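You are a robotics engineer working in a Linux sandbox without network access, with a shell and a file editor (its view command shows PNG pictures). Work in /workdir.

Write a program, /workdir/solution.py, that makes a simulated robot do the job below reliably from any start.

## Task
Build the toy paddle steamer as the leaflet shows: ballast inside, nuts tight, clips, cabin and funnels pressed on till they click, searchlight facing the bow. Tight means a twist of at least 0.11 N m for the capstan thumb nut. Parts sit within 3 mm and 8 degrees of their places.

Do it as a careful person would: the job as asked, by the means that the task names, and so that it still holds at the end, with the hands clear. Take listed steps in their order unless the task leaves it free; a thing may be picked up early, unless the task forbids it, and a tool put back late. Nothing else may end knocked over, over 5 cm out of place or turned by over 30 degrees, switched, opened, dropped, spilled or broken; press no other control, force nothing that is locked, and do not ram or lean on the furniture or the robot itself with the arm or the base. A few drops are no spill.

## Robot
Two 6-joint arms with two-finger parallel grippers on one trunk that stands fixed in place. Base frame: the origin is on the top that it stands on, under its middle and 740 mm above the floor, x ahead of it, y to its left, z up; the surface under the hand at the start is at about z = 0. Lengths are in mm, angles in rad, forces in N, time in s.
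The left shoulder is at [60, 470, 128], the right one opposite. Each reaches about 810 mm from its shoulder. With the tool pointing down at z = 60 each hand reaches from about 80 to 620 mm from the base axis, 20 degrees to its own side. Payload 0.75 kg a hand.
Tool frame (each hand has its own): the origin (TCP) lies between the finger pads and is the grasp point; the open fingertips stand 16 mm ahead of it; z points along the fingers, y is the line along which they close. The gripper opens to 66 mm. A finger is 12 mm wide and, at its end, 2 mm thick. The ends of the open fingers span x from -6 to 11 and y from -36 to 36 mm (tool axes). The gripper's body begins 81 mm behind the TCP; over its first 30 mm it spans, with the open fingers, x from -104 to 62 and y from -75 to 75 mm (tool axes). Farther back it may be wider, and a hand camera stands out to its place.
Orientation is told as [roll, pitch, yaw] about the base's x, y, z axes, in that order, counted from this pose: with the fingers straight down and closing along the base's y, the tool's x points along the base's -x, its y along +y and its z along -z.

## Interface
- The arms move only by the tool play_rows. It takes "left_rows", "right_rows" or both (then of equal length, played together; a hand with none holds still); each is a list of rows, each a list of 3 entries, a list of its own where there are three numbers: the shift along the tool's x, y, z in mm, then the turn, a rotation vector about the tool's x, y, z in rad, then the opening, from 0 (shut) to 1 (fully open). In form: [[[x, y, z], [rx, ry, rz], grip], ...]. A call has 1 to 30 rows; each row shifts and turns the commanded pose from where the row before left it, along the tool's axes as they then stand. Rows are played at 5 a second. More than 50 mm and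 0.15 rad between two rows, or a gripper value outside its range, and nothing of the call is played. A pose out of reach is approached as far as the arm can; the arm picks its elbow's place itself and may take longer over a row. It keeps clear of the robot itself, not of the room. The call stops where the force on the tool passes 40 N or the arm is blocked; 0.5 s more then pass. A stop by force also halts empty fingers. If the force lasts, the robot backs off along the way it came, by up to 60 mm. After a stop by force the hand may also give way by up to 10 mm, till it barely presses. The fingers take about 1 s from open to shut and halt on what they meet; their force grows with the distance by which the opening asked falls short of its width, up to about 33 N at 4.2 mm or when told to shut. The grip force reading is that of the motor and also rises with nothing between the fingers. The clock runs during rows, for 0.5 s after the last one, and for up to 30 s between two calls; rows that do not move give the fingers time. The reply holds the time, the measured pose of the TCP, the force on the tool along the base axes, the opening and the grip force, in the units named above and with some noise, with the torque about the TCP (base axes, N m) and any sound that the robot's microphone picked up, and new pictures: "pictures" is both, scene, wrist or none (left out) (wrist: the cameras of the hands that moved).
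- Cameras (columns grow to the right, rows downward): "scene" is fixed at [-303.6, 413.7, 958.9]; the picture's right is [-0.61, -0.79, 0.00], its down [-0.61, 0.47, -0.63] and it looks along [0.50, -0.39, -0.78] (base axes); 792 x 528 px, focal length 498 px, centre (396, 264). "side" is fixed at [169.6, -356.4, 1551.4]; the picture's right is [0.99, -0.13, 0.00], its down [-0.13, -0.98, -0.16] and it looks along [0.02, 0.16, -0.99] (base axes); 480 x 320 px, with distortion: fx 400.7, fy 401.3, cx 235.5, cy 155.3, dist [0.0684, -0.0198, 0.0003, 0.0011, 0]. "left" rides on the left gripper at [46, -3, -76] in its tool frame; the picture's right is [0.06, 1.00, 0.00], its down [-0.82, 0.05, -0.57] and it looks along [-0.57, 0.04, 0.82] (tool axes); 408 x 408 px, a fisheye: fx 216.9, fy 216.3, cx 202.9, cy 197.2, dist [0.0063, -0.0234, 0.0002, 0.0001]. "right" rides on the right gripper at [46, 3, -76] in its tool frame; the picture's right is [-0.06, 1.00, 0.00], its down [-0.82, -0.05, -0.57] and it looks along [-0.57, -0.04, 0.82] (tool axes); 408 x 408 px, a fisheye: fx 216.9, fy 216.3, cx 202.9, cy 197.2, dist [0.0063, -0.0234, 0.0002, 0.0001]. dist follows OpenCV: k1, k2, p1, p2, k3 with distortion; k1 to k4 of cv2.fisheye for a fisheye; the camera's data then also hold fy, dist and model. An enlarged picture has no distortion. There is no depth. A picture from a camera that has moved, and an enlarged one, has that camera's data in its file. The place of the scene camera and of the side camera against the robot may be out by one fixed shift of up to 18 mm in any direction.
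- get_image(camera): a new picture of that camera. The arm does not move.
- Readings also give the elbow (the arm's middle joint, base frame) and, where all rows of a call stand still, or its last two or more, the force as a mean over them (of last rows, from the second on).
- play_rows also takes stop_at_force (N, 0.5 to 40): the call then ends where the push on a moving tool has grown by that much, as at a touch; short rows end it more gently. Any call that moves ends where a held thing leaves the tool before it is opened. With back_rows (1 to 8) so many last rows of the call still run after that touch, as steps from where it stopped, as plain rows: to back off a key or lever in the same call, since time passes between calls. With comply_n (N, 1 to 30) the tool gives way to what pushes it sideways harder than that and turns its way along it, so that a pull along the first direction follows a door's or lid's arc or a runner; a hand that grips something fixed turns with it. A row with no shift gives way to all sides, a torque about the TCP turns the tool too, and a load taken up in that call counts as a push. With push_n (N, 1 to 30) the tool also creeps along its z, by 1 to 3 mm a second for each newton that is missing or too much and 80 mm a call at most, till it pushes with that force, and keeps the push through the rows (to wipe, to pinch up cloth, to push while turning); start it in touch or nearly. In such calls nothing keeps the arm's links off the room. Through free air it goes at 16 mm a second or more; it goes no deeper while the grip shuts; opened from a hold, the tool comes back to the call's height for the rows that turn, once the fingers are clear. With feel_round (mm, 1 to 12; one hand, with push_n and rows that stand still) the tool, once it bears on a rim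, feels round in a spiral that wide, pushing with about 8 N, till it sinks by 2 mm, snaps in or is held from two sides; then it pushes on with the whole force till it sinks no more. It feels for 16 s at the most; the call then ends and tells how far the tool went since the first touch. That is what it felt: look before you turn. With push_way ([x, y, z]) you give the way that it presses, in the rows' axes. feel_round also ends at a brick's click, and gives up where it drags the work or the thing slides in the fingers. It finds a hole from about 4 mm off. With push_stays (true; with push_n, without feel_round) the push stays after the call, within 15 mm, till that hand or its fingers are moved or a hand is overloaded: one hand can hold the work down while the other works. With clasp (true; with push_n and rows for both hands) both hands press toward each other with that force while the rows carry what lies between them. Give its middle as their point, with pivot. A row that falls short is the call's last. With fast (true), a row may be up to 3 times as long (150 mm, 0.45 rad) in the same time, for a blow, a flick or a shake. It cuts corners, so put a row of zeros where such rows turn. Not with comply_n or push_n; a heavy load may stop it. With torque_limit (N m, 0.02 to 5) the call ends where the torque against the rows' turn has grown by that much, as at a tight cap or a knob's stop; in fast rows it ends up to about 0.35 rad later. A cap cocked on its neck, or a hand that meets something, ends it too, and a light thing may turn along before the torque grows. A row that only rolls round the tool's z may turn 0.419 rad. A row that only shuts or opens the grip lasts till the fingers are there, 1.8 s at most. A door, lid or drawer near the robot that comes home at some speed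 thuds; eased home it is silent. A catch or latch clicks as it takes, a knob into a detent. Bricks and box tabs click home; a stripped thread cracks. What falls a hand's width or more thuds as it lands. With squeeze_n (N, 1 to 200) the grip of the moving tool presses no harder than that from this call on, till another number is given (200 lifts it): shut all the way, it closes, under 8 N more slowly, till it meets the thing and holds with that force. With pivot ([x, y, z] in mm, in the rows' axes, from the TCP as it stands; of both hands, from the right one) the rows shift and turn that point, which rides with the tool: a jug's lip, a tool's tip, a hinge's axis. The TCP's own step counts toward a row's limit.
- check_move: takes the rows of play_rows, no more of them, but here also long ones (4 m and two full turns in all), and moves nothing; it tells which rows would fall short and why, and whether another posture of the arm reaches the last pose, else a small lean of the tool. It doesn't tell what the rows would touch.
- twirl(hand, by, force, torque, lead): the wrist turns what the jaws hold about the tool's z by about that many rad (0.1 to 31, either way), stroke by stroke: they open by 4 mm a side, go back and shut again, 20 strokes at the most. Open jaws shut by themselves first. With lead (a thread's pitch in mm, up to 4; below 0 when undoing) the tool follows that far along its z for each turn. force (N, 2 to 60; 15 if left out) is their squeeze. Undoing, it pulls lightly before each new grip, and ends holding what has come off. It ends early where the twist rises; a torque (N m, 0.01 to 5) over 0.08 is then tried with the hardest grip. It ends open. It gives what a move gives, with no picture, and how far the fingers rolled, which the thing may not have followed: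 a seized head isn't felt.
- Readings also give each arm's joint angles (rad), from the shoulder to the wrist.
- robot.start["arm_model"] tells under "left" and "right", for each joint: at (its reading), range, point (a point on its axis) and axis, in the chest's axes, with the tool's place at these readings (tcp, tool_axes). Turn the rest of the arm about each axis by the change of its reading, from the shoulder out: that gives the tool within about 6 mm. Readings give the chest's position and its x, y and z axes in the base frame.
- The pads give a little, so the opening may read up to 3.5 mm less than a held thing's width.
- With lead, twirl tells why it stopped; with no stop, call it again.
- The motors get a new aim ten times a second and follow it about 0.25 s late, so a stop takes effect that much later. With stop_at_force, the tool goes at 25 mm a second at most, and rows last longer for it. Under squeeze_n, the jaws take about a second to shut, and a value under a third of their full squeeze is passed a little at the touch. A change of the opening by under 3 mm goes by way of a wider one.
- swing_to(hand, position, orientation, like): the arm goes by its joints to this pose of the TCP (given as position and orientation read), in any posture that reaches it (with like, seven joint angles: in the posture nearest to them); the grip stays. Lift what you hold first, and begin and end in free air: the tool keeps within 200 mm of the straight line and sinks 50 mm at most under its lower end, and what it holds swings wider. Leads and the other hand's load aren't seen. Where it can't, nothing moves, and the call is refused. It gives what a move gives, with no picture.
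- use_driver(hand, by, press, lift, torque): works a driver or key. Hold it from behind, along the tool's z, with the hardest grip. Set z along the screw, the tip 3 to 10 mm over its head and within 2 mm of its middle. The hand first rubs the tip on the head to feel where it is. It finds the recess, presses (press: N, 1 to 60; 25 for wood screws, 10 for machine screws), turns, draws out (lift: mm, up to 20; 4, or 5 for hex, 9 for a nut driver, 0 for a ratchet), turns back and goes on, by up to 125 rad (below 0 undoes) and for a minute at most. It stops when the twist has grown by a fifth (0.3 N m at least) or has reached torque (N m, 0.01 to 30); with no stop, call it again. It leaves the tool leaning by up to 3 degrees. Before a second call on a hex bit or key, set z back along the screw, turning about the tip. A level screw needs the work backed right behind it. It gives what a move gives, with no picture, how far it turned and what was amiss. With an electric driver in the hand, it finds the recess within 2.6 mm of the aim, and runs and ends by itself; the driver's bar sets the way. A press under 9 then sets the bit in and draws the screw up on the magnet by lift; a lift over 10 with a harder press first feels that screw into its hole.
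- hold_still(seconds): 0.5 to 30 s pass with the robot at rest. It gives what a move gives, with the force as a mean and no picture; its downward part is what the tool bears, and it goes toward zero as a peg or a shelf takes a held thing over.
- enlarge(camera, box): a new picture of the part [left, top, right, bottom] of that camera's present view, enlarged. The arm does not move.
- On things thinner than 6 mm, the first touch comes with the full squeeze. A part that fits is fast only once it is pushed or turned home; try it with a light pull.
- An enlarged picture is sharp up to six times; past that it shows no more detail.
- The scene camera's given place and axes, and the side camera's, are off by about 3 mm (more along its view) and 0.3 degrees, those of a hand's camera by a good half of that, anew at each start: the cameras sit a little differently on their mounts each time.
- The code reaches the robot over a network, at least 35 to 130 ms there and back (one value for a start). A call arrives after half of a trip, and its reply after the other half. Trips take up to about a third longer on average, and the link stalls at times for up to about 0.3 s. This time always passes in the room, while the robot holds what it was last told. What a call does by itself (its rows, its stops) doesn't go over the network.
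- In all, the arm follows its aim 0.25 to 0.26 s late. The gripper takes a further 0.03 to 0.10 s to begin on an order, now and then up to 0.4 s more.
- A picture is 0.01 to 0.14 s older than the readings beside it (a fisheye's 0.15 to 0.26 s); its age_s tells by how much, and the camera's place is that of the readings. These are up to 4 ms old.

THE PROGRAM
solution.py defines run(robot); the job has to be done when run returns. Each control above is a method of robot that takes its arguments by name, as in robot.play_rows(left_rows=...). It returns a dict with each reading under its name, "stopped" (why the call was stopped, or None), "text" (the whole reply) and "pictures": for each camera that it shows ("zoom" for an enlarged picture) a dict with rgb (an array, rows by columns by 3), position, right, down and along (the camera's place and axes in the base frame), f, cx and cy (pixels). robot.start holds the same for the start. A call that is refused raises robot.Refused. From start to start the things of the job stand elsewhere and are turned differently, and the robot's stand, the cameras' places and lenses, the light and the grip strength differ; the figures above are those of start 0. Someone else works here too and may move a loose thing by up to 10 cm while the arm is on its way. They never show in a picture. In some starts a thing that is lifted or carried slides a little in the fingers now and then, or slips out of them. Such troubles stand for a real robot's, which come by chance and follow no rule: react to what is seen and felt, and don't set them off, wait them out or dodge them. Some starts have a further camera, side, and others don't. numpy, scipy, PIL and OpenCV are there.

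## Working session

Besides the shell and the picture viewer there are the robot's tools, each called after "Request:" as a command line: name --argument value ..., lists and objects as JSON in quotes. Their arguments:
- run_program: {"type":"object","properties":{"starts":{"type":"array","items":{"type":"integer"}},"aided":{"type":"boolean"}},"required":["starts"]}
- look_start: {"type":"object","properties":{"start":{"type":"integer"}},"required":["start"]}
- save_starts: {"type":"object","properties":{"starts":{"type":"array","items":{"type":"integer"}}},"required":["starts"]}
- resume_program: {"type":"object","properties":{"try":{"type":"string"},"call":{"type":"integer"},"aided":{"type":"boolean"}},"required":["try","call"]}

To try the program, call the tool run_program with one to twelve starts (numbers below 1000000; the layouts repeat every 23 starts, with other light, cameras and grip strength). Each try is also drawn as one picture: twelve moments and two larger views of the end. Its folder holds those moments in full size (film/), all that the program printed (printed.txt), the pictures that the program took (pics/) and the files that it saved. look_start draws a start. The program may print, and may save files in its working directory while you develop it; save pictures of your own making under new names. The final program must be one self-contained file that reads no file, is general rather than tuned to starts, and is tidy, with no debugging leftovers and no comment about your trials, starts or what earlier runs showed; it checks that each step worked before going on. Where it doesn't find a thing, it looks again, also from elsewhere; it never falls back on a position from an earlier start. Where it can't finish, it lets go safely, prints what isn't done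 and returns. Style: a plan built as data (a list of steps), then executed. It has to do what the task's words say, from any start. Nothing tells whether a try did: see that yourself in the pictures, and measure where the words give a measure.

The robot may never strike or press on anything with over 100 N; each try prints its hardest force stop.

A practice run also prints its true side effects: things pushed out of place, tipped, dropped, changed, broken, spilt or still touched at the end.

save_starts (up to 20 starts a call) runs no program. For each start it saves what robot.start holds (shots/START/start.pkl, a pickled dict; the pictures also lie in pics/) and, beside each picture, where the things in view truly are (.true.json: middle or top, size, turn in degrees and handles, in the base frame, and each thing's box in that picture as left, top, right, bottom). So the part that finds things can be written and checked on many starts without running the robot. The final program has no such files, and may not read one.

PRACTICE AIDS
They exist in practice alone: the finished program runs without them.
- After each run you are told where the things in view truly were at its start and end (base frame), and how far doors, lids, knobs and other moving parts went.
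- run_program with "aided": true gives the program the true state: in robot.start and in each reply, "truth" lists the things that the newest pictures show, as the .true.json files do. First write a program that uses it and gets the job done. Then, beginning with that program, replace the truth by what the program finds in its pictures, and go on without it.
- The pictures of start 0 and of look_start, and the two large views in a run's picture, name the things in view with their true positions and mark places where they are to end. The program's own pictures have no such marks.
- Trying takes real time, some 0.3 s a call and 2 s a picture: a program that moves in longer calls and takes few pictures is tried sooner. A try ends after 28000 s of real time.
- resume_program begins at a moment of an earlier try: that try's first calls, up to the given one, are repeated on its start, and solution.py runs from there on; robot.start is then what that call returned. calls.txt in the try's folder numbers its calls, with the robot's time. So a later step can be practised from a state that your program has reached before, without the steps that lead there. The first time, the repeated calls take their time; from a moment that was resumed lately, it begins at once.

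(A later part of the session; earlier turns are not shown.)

```bash
cd /workdir; ls; wc -l src/*.py dev/*.py; ls runs | tail -20
```

```text
dev
pics
runs
shots
solution.py
src
start0
   209 src/a_geometry.py
   171 src/b_models.py
   369 src/c_vision.py
   263 src/d_arm.py
   112 src/e_search.py
   223 src/f_bench.py
    52 src/g_survey.py
   220 src/h_job.py
   231 src/i_build.py
    30 src/j_plan.py
    36 dev/base.py
     7 dev/build.py
    30 dev/bundle.py
    23 dev/c1.py
    25 dev/cal1.py
     9 dev/cal2.py
    34 dev/cal3.py
    18 dev/cal4.py
    16 dev/cal5.py
    36 dev/cal6.py
    31 dev/cal7.py
    23 dev/f1.py
    10 dev/fit1.py
    12 dev/fit2.py
    23 dev/fit3.py
    22 dev/fit4.py
    24 dev/fit5.py
    21 dev/fr1.py
    27 dev/kin.py
    23 dev/lib.py
    38 dev/logs.py
    11 dev/mont.py
    28 dev/p1.py
   156 dev/pm.py
     7 dev/run11.py
    32 dev/run7.py
    29 dev/run8.py
    10 dev/s1.py
    19 dev/s2.py
    16 dev/s3.py
    14 dev/sv.py
  2690 total
006_start0
006_start1
006_start13
006_start4
006_start7
006_start9
007_start0
007_start1
007_start2
007_start3
007_start4
007_start5
007_start6
007_start7
007_start8
007_start9
008_start1
009_start0
010_start0
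010_start4
```

```bash
cd /workdir; cat src/a_geometry.py src/b_models.py
```

```text
"""Builds the toy paddle steamer with two arms, steered by model-based vision."""
import collections
import copy
import itertools

import cv2
import numpy as np
from scipy.optimize import least_squares
from scipy.spatial.transform import Rotation

PI = np.pi
DEG = PI / 180
UP = np.array([0.0, 0.0, 1.0])
DOWNWARD = np.diag([-1.0, 1.0, -1.0])


# ---------------------------------------------------------------- poses (4 x 4, mm)

def pose(position=(0, 0, 0), axes=None):
    T = np.eye(4)
    T[:3, 3] = position
    if axes is not None:
        T[:3, :3] = axes
    return T


def rot(vector):
    return Rotation.from_rotvec(vector).as_matrix()


def rotvec(axes):
    return Rotation.from_matrix(axes[:3, :3]).as_rotvec()


def at(x=0.0, y=0.0, z=0.0, yaw=0.0):
    return pose((x, y, z), rot([0, 0, yaw]))


def inv(T):
    return pose(-T[:3, :3].T @ T[:3, 3], T[:3, :3].T)


def apply(T, points):
    return np.asarray(points, float) @ T[:3, :3].T + T[:3, 3]


def yaw_of(T):
    return np.arctan2(T[1, 0] - T[0, 1], T[0, 0] + T[1, 1])


def tilt_of(T):
    return np.arccos(np.clip(T[2, 2], -1, 1))


def wrap(angle, period=2 * PI):
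    return (angle + period / 2) % period - period / 2


def norm(v):
    return np.linalg.norm(v, axis=-1)


def unit(v):
    return v / (norm(v)[..., None] + 1e-12)


def nudged(T, step):
    """T shifted and turned about its own origin, along the outer frame's axes."""
    return pose(T[:3, 3] + step[:3], rot(step[3:]) @ T[:3, :3])


def gap(A, B):
    """The step that takes pose A to pose B."""
    return np.r_[B[:3, 3] - A[:3, 3], rotvec(B[:3, :3] @ A[:3, :3].T)]


def lifted(T, height):
    return pose(T[:3, 3] + height * UP, T[:3, :3])


# ---------------------------------------------------------------- meshes

def circle(radius, n=24, x=0.0, y=0.0):
    a = np.arange(n) * 2 * PI / n
    return np.c_[x + radius * np.cos(a), y + radius * np.sin(a)]


def rectangle(length, width, x=0.0, y=0.0):
    return np.array([[1, 1], [-1, 1], [-1, -1], [1, -1]]) * [length / 2, width / 2] + [x, y]


def rounded(length, width, radius, x=0.0):
    arc = np.arange(4) * PI / 6
    corners = rectangle(length - 2 * radius, width - 2 * radius, x)
    return np.concatenate([c + radius * np.c_[np.cos(arc + k * PI / 2), np.sin(arc + k * PI / 2)]
                           for k, c in enumerate(corners)])


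def spoked(outlines, centre):
    """Convex outlines, each given corners on the same rays from a centre."""
    spokes = np.concatenate(outlines) - centre
    angles = np.unique(np.arctan2(spokes[:, 1], spokes[:, 0]).round(6))
    rays = np.c_[np.cos(angles), np.sin(angles)]
    result = []
    for outline in outlines:
        normals = (np.roll(outline, -1, axis=0) - outline)[:, ::-1] * [1, -1]
        reach = np.sum(normals * (outline - centre), axis=1) / np.maximum(rays @ normals.T, 1e-9)
        result.append(centre + rays * reach.min(axis=1, keepdims=True))
    return result


def loft(colour, *levels, place=None):
    """A surface through closed outlines (points, z): from below outwards, up, then inwards."""
    loops = np.array([np.c_[outline, np.full(len(outline), z)] for outline, z in levels])
    colours = [colour] * (len(loops) - 1) if isinstance(colour, str) else list(colour)
    return (loops if place is None else apply(place, loops)), colours


def lathe(colour, profile, x=0.0, y=0.0, place=None, n=24):
    return loft(colour, *[(circle(r, n, x, y), z) for r, z in profile], place=place)


def prism(colour, outline, low, high, place=None):
    hub = np.tile(np.mean(outline, axis=0), (len(outline), 1))
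    return loft(colour, (hub, low), (outline, low), (outline, high), (hub, high), place=place)


def block(colour, length, width, low, high, x=0.0, y=0.0, place=None):
    return prism(colour, rectangle(length, width, x, y), low, high, place)


def decal(colour, outline, place):
    return loft(colour, (outline, 0.02), (np.tile(np.mean(outline, axis=0), (len(outline), 1)), 0.02), place=place)


class Mesh:
    """Triangles (to hide and to paint), boxes (to keep clear of) and edge pieces (to match against pictures).

    The edges of the vague lofts are not matched; rounding is the radius of the others' edges.
    """

    def __init__(self, *lofts, vague=(), rounding=0.0):
        self.rounding = rounding
        triangles, paint, edges = [], [], []
        self.boxes = np.array([(loops.min(axis=(0, 1)), loops.max(axis=(0, 1))) for loops, _ in (*lofts, *vague)])
        self.boxes = self.boxes[np.ptp(self.boxes, axis=1).min(axis=1) > 0.1]
        for number, (loops, colours) in enumerate((*lofts, *vague)):
            a, d = loops[:-1], loops[1:]
            b, c = np.roll(a, -1, axis=1), np.roll(d, -1, axis=1)
            normal = unit(np.cross(c - a, d - b))
            for corners in ((a, b, c), (a, c, d)):
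                triangles.append(np.stack(corners, axis=2).reshape(-1, 3, 3))
                paint += [colour for colour in colours for _ in range(a.shape[1])]
            if number >= len(lofts):
                continue
            for k, ring in enumerate(loops):
                low, high = max(k - 1, 0), min(k, len(colours) - 1)
                marked = low == high or colours[low] != colours[high]
                edges.append((ring, np.roll(ring, -1, axis=0), normal[low], normal[high], marked))
            for k in range(len(colours)):
                edges.append((a[k], d[k], normal[k], np.roll(normal[k], 1, axis=0), False))
        triangles = np.concatenate(triangles)
        normals = np.cross(triangles[:, 1] - triangles[:, 0], triangles[:, 2] - triangles[:, 0])
        solid = norm(normals) > 1e-6
        self.triangles, self.normals, self.paint = triangles[solid], unit(normals[solid]), np.array(paint)[solid]
        start, end, left, right = (np.concatenate([e[i] for e in edges]) for i in range(4))
        marked = np.concatenate([np.full(len(e[0]), e[4]) for e in edges])
        bend = np.sum(left * right, axis=1)
        faced = (norm(end - start) > 1e-6) & (norm(left) > 0.5) & (norm(right) > 0.5)
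        keep = np.flatnonzero(faced & (marked | (bend < 0.99995)))
        pieces = np.ceil(norm(end - start)[keep] / 4).astype(int)
        self.source = index = np.repeat(keep, pieces)
        self.share = 1 / np.repeat(pieces, pieces)
        self.begin = np.concatenate([np.arange(n) / n for n in pieces])
        self.ends = start, end
        self.run = (end - start)[index] * self.share[:, None]
        self.start = start[index] + (end - start)[index] * self.begin[:, None]
        self.left, self.right, self.sharp = left[index], right[index], (marked | (bend < 0.72))[index]
        convex = (np.sum(np.cross(left, right) * (end - start), axis=1) < 0) & (bend < 0.72) & (bend > -0.5)
        self.core = (-(left + right) / np.maximum(1 + bend, 0.5)[:, None] * convex[:, None])[index]
        self.points = np.unique(self.triangles.reshape(-1, 3).round(3), axis=0)
        self.middle = (self.points.min(axis=0) + self.points.max(axis=0)) / 2
        self.radius = norm(self.points - self.middle).max()
        area, chance = norm(normals[solid]), np.random.default_rng(0)
        face = chance.choice(len(area), 500, p=area / area.sum())
        self.spots = np.sum(self.triangles[face] * chance.dirichlet([1, 1, 1], 500)[..., None], axis=1)
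        self.spot_normals, self.spot_paint = self.normals[face], self.paint[face]

    def hides(self, eye, points):
        """Which of the points (own frame) lie behind this body, seen from the eye."""
        rays = points - eye
        reach = norm(rays)
        rays = rays / reach[:, None]
        along = rays @ (self.middle - eye)
        near = np.flatnonzero((along ** 2 + self.radius ** 2 > np.sum((self.middle - eye) ** 2))
                              & (along - self.radius < reach))
        hidden = np.zeros(len(points), bool)
        if len(near):
            depth = np.sum((self.triangles[:, 0] - eye) * self.normals, axis=1)
            front = depth < 0
            corners = self.triangles[front] - eye
            rays = rays[near]
            inside = np.ones((len(near), len(corners)), bool)
            for i in range(3):
                inside &= rays @ np.cross(corners[:, i], corners[:, i - 1]).T >= 0
            ray, face = np.nonzero(inside)
            slope = np.sum(rays[ray] * self.normals[front][face], axis=1)
            hidden[near[ray[depth[front][face] / np.minimum(slope, -1e-9) < reach[near][ray] - 0.6]]] = True
        return hidden


# ---------------------------------------------------------------- the kit (mm; z up from the foot, x to the bow)

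def boat_outline(stern, shoulder, bow, half):
    a = np.linspace(-PI / 2, PI / 2, 21)
    return np.r_[np.c_[shoulder + (bow - shoulder) * np.cos(a), half * np.sin(a)], [[stern, half], [stern, -half]]]


def peg(colour, radius, low, high, x=0.0, y=0.0, n=24):
    return lathe(colour, [(radius, low), (radius, high), (0, high)], x, y, n=n)


def tube(colour, outer, inner, low, high, x=0.0, y=0.0, n=24):
    return lathe(colour, [(outer, low), (outer, high), (inner, high), (inner, low), (outer, low)], x, y, n=n)


def hull_mesh():
    outlines = boat_outline(-95.2, 79.5, 170, 55.1), boat_outline(-95.2, 78, 162, 52), rounded(134, 74, 4, 15.1)
    top, keel, well = spoked(outlines, [15.0, 0.0])
    return Mesh(loft("blue", (top, 40), (well, 40)),
                *[decal("blue", rectangle(74.8, 15.6, -132.6, y), at(z=31.3)) for y in (-47, 47)],
                *[block("blue", 5.4, 13.6, 31.3, 42.6, -135.5 + x, y) for x in (-7.4, 7.4) for y in (-47, 47)],
                *[peg("steel", 2.9, 40, 57.4, x, n=12) for x in (-68.2, 98.3)],
                vague=[loft("blue", (keel, 0), (top, 32), (top, 40)), loft("blue", (well, 40), (well, 7), (well * 0, 7)),
                       *[block("blue", 74.8, 15.6, 0, 31.3, -132.6, y) for y in (-47, 47)]])


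def deck_mesh():
    outline = boat_outline(-127, 42.5, 127, 52.2)
    return Mesh(loft("tan", (outline, 4), (outline * 0, 4)), block("tan", 100, 46.5, 4, 15, -28.8),
                *[peg("tan", 5.5, 4, 15.8, -109, y) for y in (-35, 35)], tube("tan", 10, 6.6, 4, 21, 107),
                *[decal("hole", circle(3.4, 16, x), at(z=4)) for x in (-107.2, 59.2)],
                vague=[loft("tan", (outline * 0, 0), (outline, 0), (outline, 4))], rounding=0.4)


def windows(count, pitch, length, height, z, half_width, yaw):
    wall = at(yaw=yaw) @ pose((0, half_width, z), rot([-PI / 2, 0, 0]))
    return [decal("glass", rectangle(length, height, (k - (count - 1) / 2) * pitch), wall) for k in range(count)]


def cabin_mesh():
    return Mesh(block("white", 107.7, 54.7, 0, 32.6), block("white", 29.5, 29.5, 32.6, 40.8, -28),
                *[peg("white", 5.5, 32.6, 45, 36, y) for y in (-17, 17)],
                *[w for yaw in (0, PI) for w in windows(6, 16.85, 11.2, 13.5, 19.7, 27.35, yaw)], rounding=1.2)


def wheel_mesh():
    axle = pose((0, 0, 29), rot([-PI / 2, 0, 0]))
    rims = [lathe("red", [(22, y), (29, y), (29, y + 3), (22, y + 3), (22, y)], place=axle, n=32) for y in (-23, 20)]
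    return Mesh(*rims, *[lathe(colour, [(0, -y), (r, -y), (r, y), (0, y)], place=axle)
                         for colour, r, y in (("red", 7, 37), ("steel", 4, 54))],
                vague=[lathe("red", [(0, -22), (27, -22), (27, 22), (0, 22)], place=axle)])


def crown_mesh():
    star = np.tile([1, 0.918, 0.88, 0.918], 8)[:, None] * circle(1, 32)
    return Mesh(loft("yellow", (circle(10.3, 32), 0), (circle(10.3, 32), 8.2), (12.8 * star, 13), (10.5 * star, 13),
                     (circle(6.6, 32), 9), (circle(6.6, 32), 0), (circle(10.3, 32), 0)))


def searchlight_mesh():
    lamp = lathe(["yellow"] * 5 + ["lens"], [(0, -10.3), (4.5, -10.3), (8.4, -5.2), (8.4, 8), (9.4, 8), (9.4, 10.4), (0, 10.4)],
                 place=pose((0, 0, 21), rot([0, PI / 2, 0])))
    return Mesh(lathe("yellow", [(0, 0), (10.3, 0), (10.3, 13.4), (0, 13.4)]), lamp)


def tray_mesh(*holders):
    levels = [(302, 272, 8, 0), (302, 272, 8, 9), (292, 262, 4, 9), (292, 262, 4, 4)]
    tray = Mesh(loft("grey", *[(rounded(*size), z) for *size, z in levels], (rounded(0, 0, 0), 4)), *holders, rounding=1.5)
    rims = [[(x - a, y - b, 0), (x + a, y + b, 10)]
            for x, y, a, b in ((148, 0, 3, 136), (-148, 0, 3, 136), (0, 133, 151, 3), (0, -133, 151, 3))]
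    tray.boxes = np.r_[tray.boxes[1:], rims, [[(-150, -135, 0), (150, 135, 4)]]]
    return tray


def leaflet_mesh():
    lean = pose(axes=rot([0, -60 * DEG, 0]))
    sheet = Mesh(decal("white", rectangle(305, 426, 152.5), lean))
    steps = np.linspace(0, 305, 13)[:, None] * lean[[0, 2], 0]
    sheet.boxes = np.array([[(x, -215, 0), (250, 215, z)] for x, z in zip(steps[:-1, 0], steps[1:, 1])])
    return sheet


def finger_mesh(side):
    levels = [(-32, 26, 3, 34, -80), (-29, 30, 3, 26, -50), (-24, 28, 3, 25, -40), (-22, 21.5, 2, 23, -37),
              (-2, 10.3, -1, 2.5, 17), (4, 4, 0, 0, 17)]
    return Mesh(loft("black", *[(rectangle(x1 - x0, y1 - y0, (x0 + x1) / 2, side * (y0 + y1) / 2), z)
                                for x0, x1, y0, y1, z in levels]))


def fingertip_mesh(side):
    """The outline of a fingertip as the hand's camera sees it."""
    corners = np.array([(14.68, 21.76, -20), (8.94, -0.18, 16.74), (-1.2, -0.27, 16.74), (-14.21, 3.35, -20)])
    corners = corners[::side] * [1, side, 1]
    hub = np.tile(corners.mean(axis=0), (4, 1))
    tip = Mesh(loft("black", (corners[:, :2], corners[:, 2]), (hub[:, :2], hub[:, 2])))
    tip.sharp &= tip.source < 3
    return tip


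TORUS = np.arange(13) * PI / 6 - PI / 2
SQUARE = [rectangle(36, 36), rectangle(30, 30)]
MESHES = {
    "hull": hull_mesh(),
    "deck": deck_mesh(),
    "cabin": cabin_mesh(),
    "paddle wheel": wheel_mesh(),
    "crown": crown_mesh(),
    "searchlight": searchlight_mesh(),
    "ballast": Mesh(block("steel", 80, 30, 0, 16), rounding=1.5),
    "clip": Mesh(block("yellow", 28, 16, 12.4, 16), *[block("yellow", 3.2, 16, 0, 12.4, x) for x in (-12.4, 12.4)],
                 rounding=0.6),
    "life ring": Mesh(lathe("orange or white", np.c_[10.05 + 3.8 * np.cos(TORUS), 3.8 + 3.8 * np.sin(TORUS)], n=32)),
    "nut": Mesh(lathe("black", [(0, 0), (8.7, 0), (8.7, 15), (12, 15), (12, 25), (6, 26.5), (0, 27)])),
    "funnel": Mesh(lathe(["black", "black", "red", "black", "black", "black", "black"],
                         [(0, 0), (8.7, 0), (8.7, 45.3), (8.7, 56), (8.7, 65.5), (5.6, 65.5), (5.6, 74), (0, 74)])),
    "wheelhouse": Mesh(loft("white", (SQUARE[0], 0), (SQUARE[0], 28), (SQUARE[1], 28), (SQUARE[1], 0), (SQUARE[0], 0)),
                       *[w for k in range(4) for w in windows(2, 15.5, 11, 11, 17, 18, k * PI / 2)], rounding=0.8),
    "roof": Mesh(block("red", 29, 29, 0, 7), block("red", 44, 44, 7, 11), peg("red", 7, 11, 21), rounding=1.2),
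    "mast": Mesh(lathe("brown", [(0, 0), (6, 0), (6, 50), (4, 50), (4, 82), (2.5, 82), (2.5, 104), (0, 104)])),
    "basket": Mesh(lathe("green", [(4.5, 0), (13, 0), (13, 14), (11.2, 14), (11.2, 3.3), (4.5, 3.3), (4.5, 0)], n=32)),
    "pennant": Mesh(tube("red", 6, 3, 0, 17.6), prism("red", np.array([[-5.8, 2.4], [-5.8, 16.5], [-29, 9.7]]), -0.6, 0.6,
                                                       place=pose(axes=rot([PI / 2, 0, 0])))),
    "hull tray": tray_mesh(*[block("grey", 40, 3, 4, 9, -62, y) for y in (60, 101)],
                           *[peg("grey", 2.5, 4, 12, -60, y, n=12) for y in (-18, -88)]),
    "fittings tray": tray_mesh(*[peg("grey", r, 4, z, x, y, n=16) for x, y, r, z in (
        (-35, 96, 8.5, 16), (-35, 32, 8.5, 16), (-35, -32, 7, 14), (-35, -96, 4, 14), (-105, -96, 2.5, 18),
        (-105, 96, 9, 11), (-105, 32, 9, 11), (35, -96, 10, 17))]),
    "leaflet": leaflet_mesh(),
}
FINGERS = finger_mesh(1), finger_mesh(-1)
FINGERTIPS = fingertip_mesh(1), fingertip_mesh(-1)
FINGER_LENGTH = 16.7


class Kind:
    """How a kind of thing is told and gripped.

    order is that of its symmetry about z (0 if round). The jaws close over its width, along its y turned by
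    each of the yaws; they touch it at the height and at x, that deep behind the fingertips.
    """

    def __init__(self, paint, order, width=0.0, height=0.0, deep=5.0, yaws=(0, 180), x=0.0, count=1, perch=0.0):
        self.paint, self.order, self.count, self.perch = paint, order, count, perch
        self.width, self.height, self.deep, self.yaws, self.x = width, height, deep, np.array(yaws) * DEG, x


ANY, SQUARELY = range(0, 360, 15), (0, 90, 180, 270)
KINDS = {
    "hull": Kind("blue", 1),
    "leaflet": Kind("white", 1),
    "hull tray": Kind("grey", 1),
    "fittings tray": Kind("grey", 1),
    "deck": Kind("tan", 1, 46.5, 10.5, 4.5, x=-10),
    "cabin": Kind("white", 1, 54.7, 24, 8),
    "paddle wheel": Kind("red", 2, 46, 52, 8),
    "funnel": Kind("red", 0, 17.4, 50, 8, ANY, count=2),
    "wheelhouse": Kind("white", 4, 36, 21, 6, SQUARELY),
    "roof": Kind("red", 4, 44, 9, 4.5, SQUARELY),
    "ballast": Kind("steel", 2, 30, 11, 6),
    "mast": Kind("brown", 0, 12, 42, 7, ANY),
    "searchlight": Kind("yellow", 1, 20.6, 10, 5, SQUARELY),
    "clip": Kind("yellow", 2, 28, 11, 5, (90, 270), count=2),
    "crown": Kind("yellow", 8, 25, 11, 6, range(0, 360, 45), count=2),
    "nut": Kind("black", 0, 24, 20, 7, ANY, count=2),
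    "basket": Kind("green", 0, 26, 9, 5, ANY),
    "life ring": Kind("orange", 0, 27.7, 3.8, 3.8, ANY, count=2, perch=7.0),
    "pennant": Kind("red", 1, 12, 12, 5),
}
PARTS = [name for name, kind in KINDS.items() if kind.width]
```

```bash
cd /workdir; cat src/c_vision.py
```

```text
# ---------------------------------------------------------------- pictures and model fitting

TABLE = np.stack(np.meshgrid(np.arange(0.0, 730, 5), np.arange(-700.0, 701, 5), [0.0], indexing="ij"), axis=-1)[:, :, 0]
PAINTS = {   # ranges of View.colours, counted from the table's wood
    "wood": [(-0.5, 0.3), (-0.04, 0.07), (-0.12, 0.06)],
    "tan": [(-0.3, 0.45), (-0.09, 0.05), (-0.22, 0.06)],
    "grey": [(-0.6, 0.15), (-0.19, -0.09), (0.17, 0.33)],
    "white": [(-0.45, 1.0), (-0.18, -0.05), (0.12, 0.32)],
    "steel": [(-0.9, 0.7), (-0.19, 0.0), (0.06, 0.32)],
    "lens": [(-0.5, 1.0), (-0.2, 0.0), (-0.15, 0.32)],
    "glass": [(-0.5, 0.6), (-0.5, -0.18), (0.25, 0.6)],
    "black": [(-4.0, -0.42), (-0.22, 0.03), (-0.02, 0.4)],
    "hole": [(-4.0, 0.3), (-0.5, 0.2), (-0.4, 0.7)],
    "blue": [(-2.0, 0.4), (-1.0, -0.2), (0.36, 1.2)],
    "red": [(-2.0, 0.2), (0.28, 2.0), (-0.15, 0.4)],
    "orange": [(-0.8, 0.4), (0.18, 0.7), (-1.2, -0.14)],
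    "brown": [(-1.3, -0.3), (0.07, 0.4), (-0.4, 0.06)],
    "yellow": [(-1.2, 0.4), (-0.1, 0.16), (-2.5, -0.3)],
    "green": [(-2.0, 0.1), (-1.5, -0.25), (-0.6, 0.05)],
}


class View:
    """A picture, its lens, and the camera's pose T."""

    def __init__(self, picture, wood=None):
        self.rgb, self.wood = np.asarray(picture["rgb"])[..., :3], wood
        axes = np.array([picture["right"], picture["down"], picture["along"]], float).T
        self.T = pose(picture["position"], Rotation.from_matrix(axes).as_matrix())
        self.focal = np.array([picture["f"], picture.get("fy", picture["f"])])
        self.centre = np.array([picture["cx"], picture["cy"]]) - 0.5
        self.model = picture.get("model")
        self.dist = picture.get("dist")
        self.size = np.array(self.rgb.shape[1::-1])
        self.cache = {}

    def lens(self, X):
        """Pixels of points given in the camera's frame."""
        if self.model == "fisheye":
            r = np.hypot(X[..., 0], X[..., 1]) + 1e-9
            angle = np.minimum(np.arctan2(r, X[..., 2]), 1.5)
            bent = angle * (1 + sum(k * angle ** (2 * i + 2) for i, k in enumerate(self.dist)))
            flat = X[..., :2] * (bent / r)[..., None]
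        else:
            flat = X[..., :2] / np.maximum(X[..., 2:], 1e-3)
            if self.model:
                r2 = np.minimum(np.sum(flat ** 2, axis=-1, keepdims=True), 1.0)
                flat = flat * (1 + self.dist[0] * r2 + self.dist[1] * r2 ** 2)
        return flat * self.focal + self.centre

    def project(self, points):
        return self.lens(apply(inv(self.T), points))

    def rays(self, pixels):
        pixels = np.asarray(pixels, float)
        flat = (pixels - self.centre) / self.focal
        for _ in range(6):
            if self.model == "fisheye":
                angle = norm(flat)[..., None]
                X = np.concatenate([unit(flat) * np.sin(angle), np.cos(angle)], axis=-1)
            else:
                X = np.concatenate([flat, np.ones_like(flat[..., :1])], axis=-1)
            flat = flat + (pixels - self.lens(X)) / self.focal
        return unit(X) @ self.T[:3, :3].T

    def on_level(self, pixels, z):
        rays = self.rays(pixels)
        return self.T[:3, 3] + rays * ((z - self.T[2, 3]) / np.minimum(rays[..., 2:], -1e-3))

    def shows(self, pixels, margin=3):
        inside = np.all((pixels >= margin) & (pixels <= self.size - 1 - margin), axis=-1)
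        return inside & (norm((pixels - self.centre) / self.focal) < 1.0) if self.model == "fisheye" else inside

    def scale(self, point):
        """Pixels per mm at a point."""
        X = apply(inv(self.T), point)
        return self.focal[0] / max(norm(X) if self.model == "fisheye" else X[2], 1.0)

    def box(self, points, margin):
        """The part of this picture to enlarge so as to see some points, with a margin in mm."""
        pixels = self.project(points)
        low, high = pixels.min(axis=0), pixels.max(axis=0)
        share = np.max((high - low + 2 * margin * self.scale(np.mean(points, axis=0))) / self.size)
        half = np.clip(share, 1 / 6, 1) * self.size / 2
        middle = np.clip((low + high) / 2, half, self.size - half)
        return [int(round(v)) for v in np.r_[middle - half, middle + half]]

    def crop(self, point, radius):
        """The part of this view within a radius (mm) of a point."""
        middle, half = self.project(point), 1.15 * radius * self.scale(point) + 4
        low = np.clip(middle - half, 0, self.size - 16).astype(int)
        high = np.clip(middle + half, low + 16, self.size).astype(int)
        part = copy.copy(self)
        part.rgb, part.centre, part.size, part.cache = self.rgb[low[1]:high[1], low[0]:high[0]], self.centre - low, high - low, {}
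        return part

    def shrunk(self, factor):
        if factor < 1.2:
            return self
        small = copy.copy(self)
        small.size, small.cache = np.maximum(np.round(self.size / factor).astype(int), 8), {}
        small.rgb = cv2.resize(self.rgb, tuple(small.size.tolist()), interpolation=cv2.INTER_AREA)
        ratio = small.size / self.size
        small.focal, small.centre = self.focal * ratio, (self.centre + 0.5) * ratio - 0.5
        return small

    def mixed(self, name, floor, mixture):
        if name not in self.cache:
            logs = np.log(cv2.GaussianBlur(self.rgb.astype(np.float32), (0, 0), 0.7) + floor)
            self.cache[name] = logs @ np.array(mixture, np.float32)
        return self.cache[name]

    @property
    def tones(self):
        """Log brightness and two colour contrasts for edges; colour weighs more, since shadows have none."""
        return self.mixed("tones", 25, [[0.33, 1.2, -0.6], [0.34, -1.2, -0.6], [0.33, 0, 1.2]])

    @property
    def colours(self):
        """Log brightness, log red over green, log blue over green."""
        return self.mixed("colours", 4, [[0.33, 1, 0], [0.34, -1, -1], [0.33, 0, 1]])

    def paint(self, name):
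        """How well each pixel fits a paint, or either of two, from 0 to 1."""
        if " or " in name:
            return np.maximum(*map(self.paint, name.split(" or ")))
        if name not in self.cache:
            low, high = np.float32(np.transpose(PAINTS[name]) + self.wood)
            off = np.maximum(np.maximum(low - self.colours, self.colours - high), 0)
            self.cache[name] = np.exp(-(off ** 2) @ np.float32([50, 500, 250]))
        return self.cache[name]

    def balance(self):
        """Take the table's wood, the warmest of what is bright there, as the colour reference of this camera."""
        small = self.shrunk(self.size[0] / 400)
        points = TABLE.reshape(-1, 3)[::7]
        pixels = small.project(points[norm(points - self.T[:3, 3]) < 2 * self.T[2, 3]])
        colours = sample(small.colours, pixels[small.shows(pixels)])
        colours = colours[colours[:, 0] > np.percentile(colours[:, 0], 90) - 0.55]
        warmth = colours[:, 1] - colours[:, 2]
        self.wood = np.median(colours[warmth > np.percentile(warmth, 92) - 0.12], axis=0)
        return self.wood


def sample(image, pixels):
    count = pixels.size // 2
    rows = np.resize(pixels.astype(np.float32), (count // 256 + 1, 256, 2))
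    values = cv2.remap(image, rows[..., 0], rows[..., 1], cv2.INTER_LINEAR, borderMode=cv2.BORDER_REPLICATE)
    return values.reshape((-1,) + image.shape[2:])[:count].reshape(pixels.shape[:-1] + image.shape[2:])


class Outline:
    """Points on the edges of posed bodies that a view can see, with their pixels and normals."""

    def __init__(self, view, bodies, screens=(), count=350):
        eye = view.T[:3, 3]
        start, run, piece, dent, rounding = [], [], [], [], []
        for mesh, T in bodies:
            sight = apply(inv(T), eye) - mesh.start
            left, right = np.sum(sight * mesh.left, axis=1) > 0, np.sum(sight * mesh.right, axis=1) > 0
            drawn = np.flatnonzero((left != right) | (mesh.sharp & left))
            start.append(apply(T, mesh.start[drawn]))
            run.append(mesh.run[drawn] @ T[:3, :3].T)
            piece.append(drawn)
            core = mesh.core[drawn]
            flank = unit(np.cross(sight[drawn], mesh.run[drawn]))
            flank *= -np.sign(np.sum(flank * core, axis=1))[:, None]
            dent.append((core + np.where((left != right)[drawn, None], flank, -unit(core))) @ T[:3, :3].T)
            rounding.append(np.full((len(drawn), 1), mesh.rounding))
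        start, run, piece, dent, rounding = (np.concatenate(v) for v in (start, run, piece, dent, rounding))
        a, b = view.project(start), view.project(start + run)
        length = norm(b - a) * (view.shows(a, -20) & view.shows(b, -20))
        total = np.r_[0, np.cumsum(length)]
        self.spacing = max(total[-1] / count, 2.0)
        marks = np.arange(self.spacing / 2, total[-1], self.spacing)
        i = np.searchsorted(total, marks) - 1
        part = (marks - total[i]) / length[i]
        points = start[i] + run[i] * part[:, None]
        rounded = points + dent[i] * rounding[i]
        pixels = view.project(rounded)
        seen = view.shows(pixels)
        for mesh, T in list(screens) + list(bodies):
            back = inv(T)
            seen[seen] = ~mesh.hides(apply(back, eye), apply(back, points[seen]))
        self.points, self.pixels = rounded[seen], pixels[seen]
        self.piece, self.part, self.dent = piece[i][seen], part[seen], dent[i][seen]
        self.along = unit(b - a)[i][seen]
        self.normals = self.along[:, ::-1] * [1, -1]

    def sides(self):
        """Which of eight ways each point faces, away from the middle."""
        outward = self.normals * np.sign(np.sum(self.normals * (self.pixels - self.pixels.mean(axis=0)), axis=1))[:, None]
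        return np.round(np.arctan2(outward[:, 1], outward[:, 0]) * 4 / PI).astype(int) % 8

    def contrasts(self, view, reach):
        """Offsets along each normal, and strengths, of the picture's strongest edges there."""
        steps = np.arange(-reach - 2, reach + 3)
        line = self.pixels[:, None] + self.normals[:, None] * steps[None, :, None]
        tones = sum(sample(view.tones, line + self.along[:, None] * k) for k in (-1.5, 0, 1.5)) / 3
        slope = norm(tones[:, 2:] - tones[:, :-2])
        before, here, after = slope[:, :-2], slope[:, 1:-1], slope[:, 2:]
        peak = here * ((here >= before) & (here > after))
        offset = steps[2:-2] + 0.5 * (before - after) / np.minimum(before - 2 * here + after, -1e-6)
        best = np.argsort(-peak, axis=1)[:, :4]
        return np.take_along_axis(offset, best, 1), np.take_along_axis(peak, best, 1)


def edge_weight(strength):
    return strength ** 2 / (strength ** 2 + 0.07 ** 2)


def pull(offsets, strengths, moved, blur):
    """Softly match each outline point to its edges: where it is drawn to, and how firmly."""
    like = edge_weight(strengths) * np.sqrt(strengths / (strengths.max(axis=1, keepdims=True) + 1e-9))
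    like = like * np.exp(-0.5 * np.minimum(((offsets - moved[:, None]) / blur) ** 2, 60))
    total = like.sum(axis=1)
    return np.sum(like * offsets, axis=1) / (total + 1e-12), total / (total + 0.25)


def motion_rows(view, outline, origin):
    """How far each outline point moves along its normal per step of its body about the origin."""
    grad = np.stack([np.sum((view.project(outline.points + 0.01 * e) - outline.pixels) * outline.normals, axis=1)
                     for e in np.eye(3)], axis=1) / 0.01
    return np.c_[grad, np.cross(outline.points - origin, grad)]


def firmness(xy, z, tilt, yaw):
    """Information matrix for these standard deviations (mm and degrees)."""
    return np.diag(1 / np.array([xy, xy, z, tilt * DEG, tilt * DEG, yaw * DEG]) ** 2)


def firmness_in(frame, origin, spreads):
    """Information about a body's origin, from standard deviations (mm and degrees) in another frame."""
    A = np.kron(np.eye(2), frame[:3, :3].T)
    A[:3, 3:] = frame[:3, :3].T @ np.cross(np.eye(3), frame[:3, 3] - origin).T
    A /= (np.array(spreads) * [1, 1, 1, DEG, DEG, DEG])[:, None]
    return A.T @ A


class Fit:
    """A body's pose T from the edges in some views, with its information.

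    support is the share of the outline that the pictures bear out; all_round weighs each of its sides alike.
    """

    def __init__(self, views, bodies, T, belief, prior=None, screens=(), reach=(3.0, 1.5, 0.8), count=350):
        prior = T if prior is None else prior
        self.support, self.all_round, self.seen, self.information = 0.0, 0.0, 0, np.zeros((6, 6))
        for width in reach:
            parts, sides = [], []
            for view in views:
                outline = Outline(view, [(mesh, T @ local) for mesh, local in bodies], screens, count)
                if len(outline.points) >= 8:
                    scale = view.scale(outline.points[np.argmin(norm(outline.points - view.T[:3, 3]))])
                    pixels = int(np.clip(np.ceil(width * scale), 3, 30))
                    parts.append((motion_rows(view, outline, T[:3, 3]), *outline.contrasts(view, pixels), pixels,
                                  np.hypot(0.35, 0.15 * scale), min(outline.spacing / 12, 1.0)))
                    sides.append(outline.sides())
            if not parts:
                break
            step, away = np.zeros(6), gap(T, prior)
            for share in (0.5, 0.4, 0.3, 0.25, 0.2, 0.2):
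                H, g, matches = np.zeros((6, 6)), np.zeros(6), []
                for J, offsets, strengths, pixels, noise, worth in parts:
                    aim, weight = pull(offsets, strengths, J @ step, max(share * pixels, 2 * noise))
                    matches.append(weight)
                    weight = weight * worth / noise ** 2
                    H += J.T @ (J * weight[:, None])
                    g += J.T @ (weight * aim)
                step = np.linalg.solve(H + belief, g + belief @ away)
            T = nudged(T, step)
            matches = np.concatenate(matches)
            self.support, self.seen, self.information = float(matches.mean() / 0.8), len(matches), H
            sides = np.concatenate(sides)
            shares = [matches[sides == side] for side in range(8)]
            self.all_round = float(np.mean([share.mean() for share in shares if len(share) > 0.02 * len(sides)]) / 0.8)
        self.T = T


def alone(mesh):
    return [(mesh, np.eye(4))]


def edge_maps(view):
    """Edge strength in eight directions."""
    if "edges" not in view.cache:
        gx, gy = (cv2.Sobel(view.tones, cv2.CV_32F, *order) / 4 for order in ((1, 0), (0, 1)))
        xx, xy, yy = (np.sum(a * b, axis=2) for a, b in ((gx, gx), (gx, gy), (gy, gy)))
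        view.cache["edges"] = maps = []
        for c, s in np.float32(circle(1, 16)[:8]):
            facing = np.maximum(c * c * xx + 2 * c * s * xy + s * s * yy, 0)
            maps.append(cv2.GaussianBlur(edge_weight(np.sqrt(facing)) * (facing / (xx + yy + 1e-9)) ** 3, (0, 0), 0.7))
    return view.cache["edges"]


def facing_spots(view, mesh, T, count):
    """Points on a body's faces that are turned to the camera, with their paints."""
    sight = unit(apply(inv(T), view.T[:3, 3]) - mesh.spots)
    chosen = np.flatnonzero(np.sum(sight * mesh.spot_normals, axis=1) > np.linspace(0, 7, len(sight)) % 1)[:count]
    return apply(T, mesh.spots[chosen]), mesh.spot_paint[chosen]


def in_sight(view, points, screens):
    seen = view.shows(view.project(points), 1)
    for mesh, T in screens:
        back = inv(T)
        seen[seen] = ~mesh.hides(apply(back, view.T[:3, 3]), apply(back, points[seen]))
    return seen


def paint_match(view, mesh, T, screens=()):
    """How well the picture shows the body's paints, and which share of the body is in sight."""
    points, paints = facing_spots(view, mesh, T, 80)
    seen = in_sight(view, points, screens)
    if not seen.any():
        return 0.0, 0.0
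    pixels, paints = view.project(points[seen]), paints[seen]
    total = sum(sample(view.paint(name), pixels[paints == name]).sum() for name in set(paints))
    return float(total / len(pixels)), float(seen.mean())


def spill(view, mesh, T, paint):
    """How much of the picture just outside the body has this paint too."""
    pixels = view.project(apply(T, mesh.points))
    ways = circle(1, 32)
    halo = pixels[np.argmax(pixels @ ways.T, axis=0)] + ways * 3 * view.scale(T[:3, 3])
    return float(sample(view.paint(paint), (halo + np.roll(halo, 1, axis=0)) / 2).mean())


def slide(view, mesh, poses, radius, peaks=1, rivals=1):
    """Slide poses level by up to radius (mm). For each peak of edge and paint match, the best (score, pose)."""
    middle, grain = apply(poses[0], mesh.middle), max(mesh.radius / 25, 0.8)
    view = view.crop(middle, radius + mesh.radius).shrunk(grain * view.scale(middle))
    r = int(min(radius * view.scale(middle), 100)) + 1
    maps = dict(enumerate(edge_maps(view)), **{name: view.paint(name) for name in set(mesh.spot_paint)})
    maps = {key: np.pad(image, 2 * r) for key, image in maps.items()}

    def mean_shifted(keys, pixels):
        inside = view.shows(pixels, -r)
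        cells = np.round(pixels[inside]).astype(int) + r
        return sum((maps[key][v:v + 2 * r + 1, u:u + 2 * r + 1] for key, (u, v) in zip(keys[inside], cells)),
                   np.zeros((2 * r + 1, 2 * r + 1), np.float32)) / max(len(cells), 0.6 * len(pixels), 8)

    wide = copy.copy(view)
    wide.centre, wide.size = view.centre + r, view.size + 2 * r
    scores = []
    for T in poses:
        outline = Outline(wide, [(mesh, T)], count=120)
        bins = np.round(np.arctan2(outline.normals[:, 1], outline.normals[:, 0]) * 8 / PI).astype(int) % 8
        points, paints = facing_spots(view, mesh, T, 40)
        scores.append(mean_shifted(bins, outline.pixels - r) * (0.2 + 0.8 * mean_shifted(paints, view.project(points))))
    scores, found = np.array(scores), []
    near = int(0.5 * mesh.radius * view.scale(middle)) + 1
    for _ in range(peaks):
        v, u = np.unravel_index(np.argmax(scores.max(axis=0)), scores.shape[1:])
        low = np.maximum([v - near, u - near], 0)
        patch, rank = scores[:, low[0]:v + near + 1, low[1]:u + near + 1], []
        best = patch.max(axis=(1, 2))
        tops = np.flatnonzero((best >= np.roll(best, 1)) & (best >= np.roll(best, -1)))
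        for k in tops[np.argsort(-best[tops])][:rivals]:
            moved = (low + np.unravel_index(np.argmax(patch[k]), patch[k].shape))[::-1] - r
            centre = apply(poses[k], mesh.middle)
            shift = view.on_level(view.project(centre) + moved, centre[2]) - centre
            rank.append((float(best[k]), pose(poses[k][:3, 3] + shift, poses[k][:3, :3])))
        found.append(rank)
        patch[:] = 0
    return found
```

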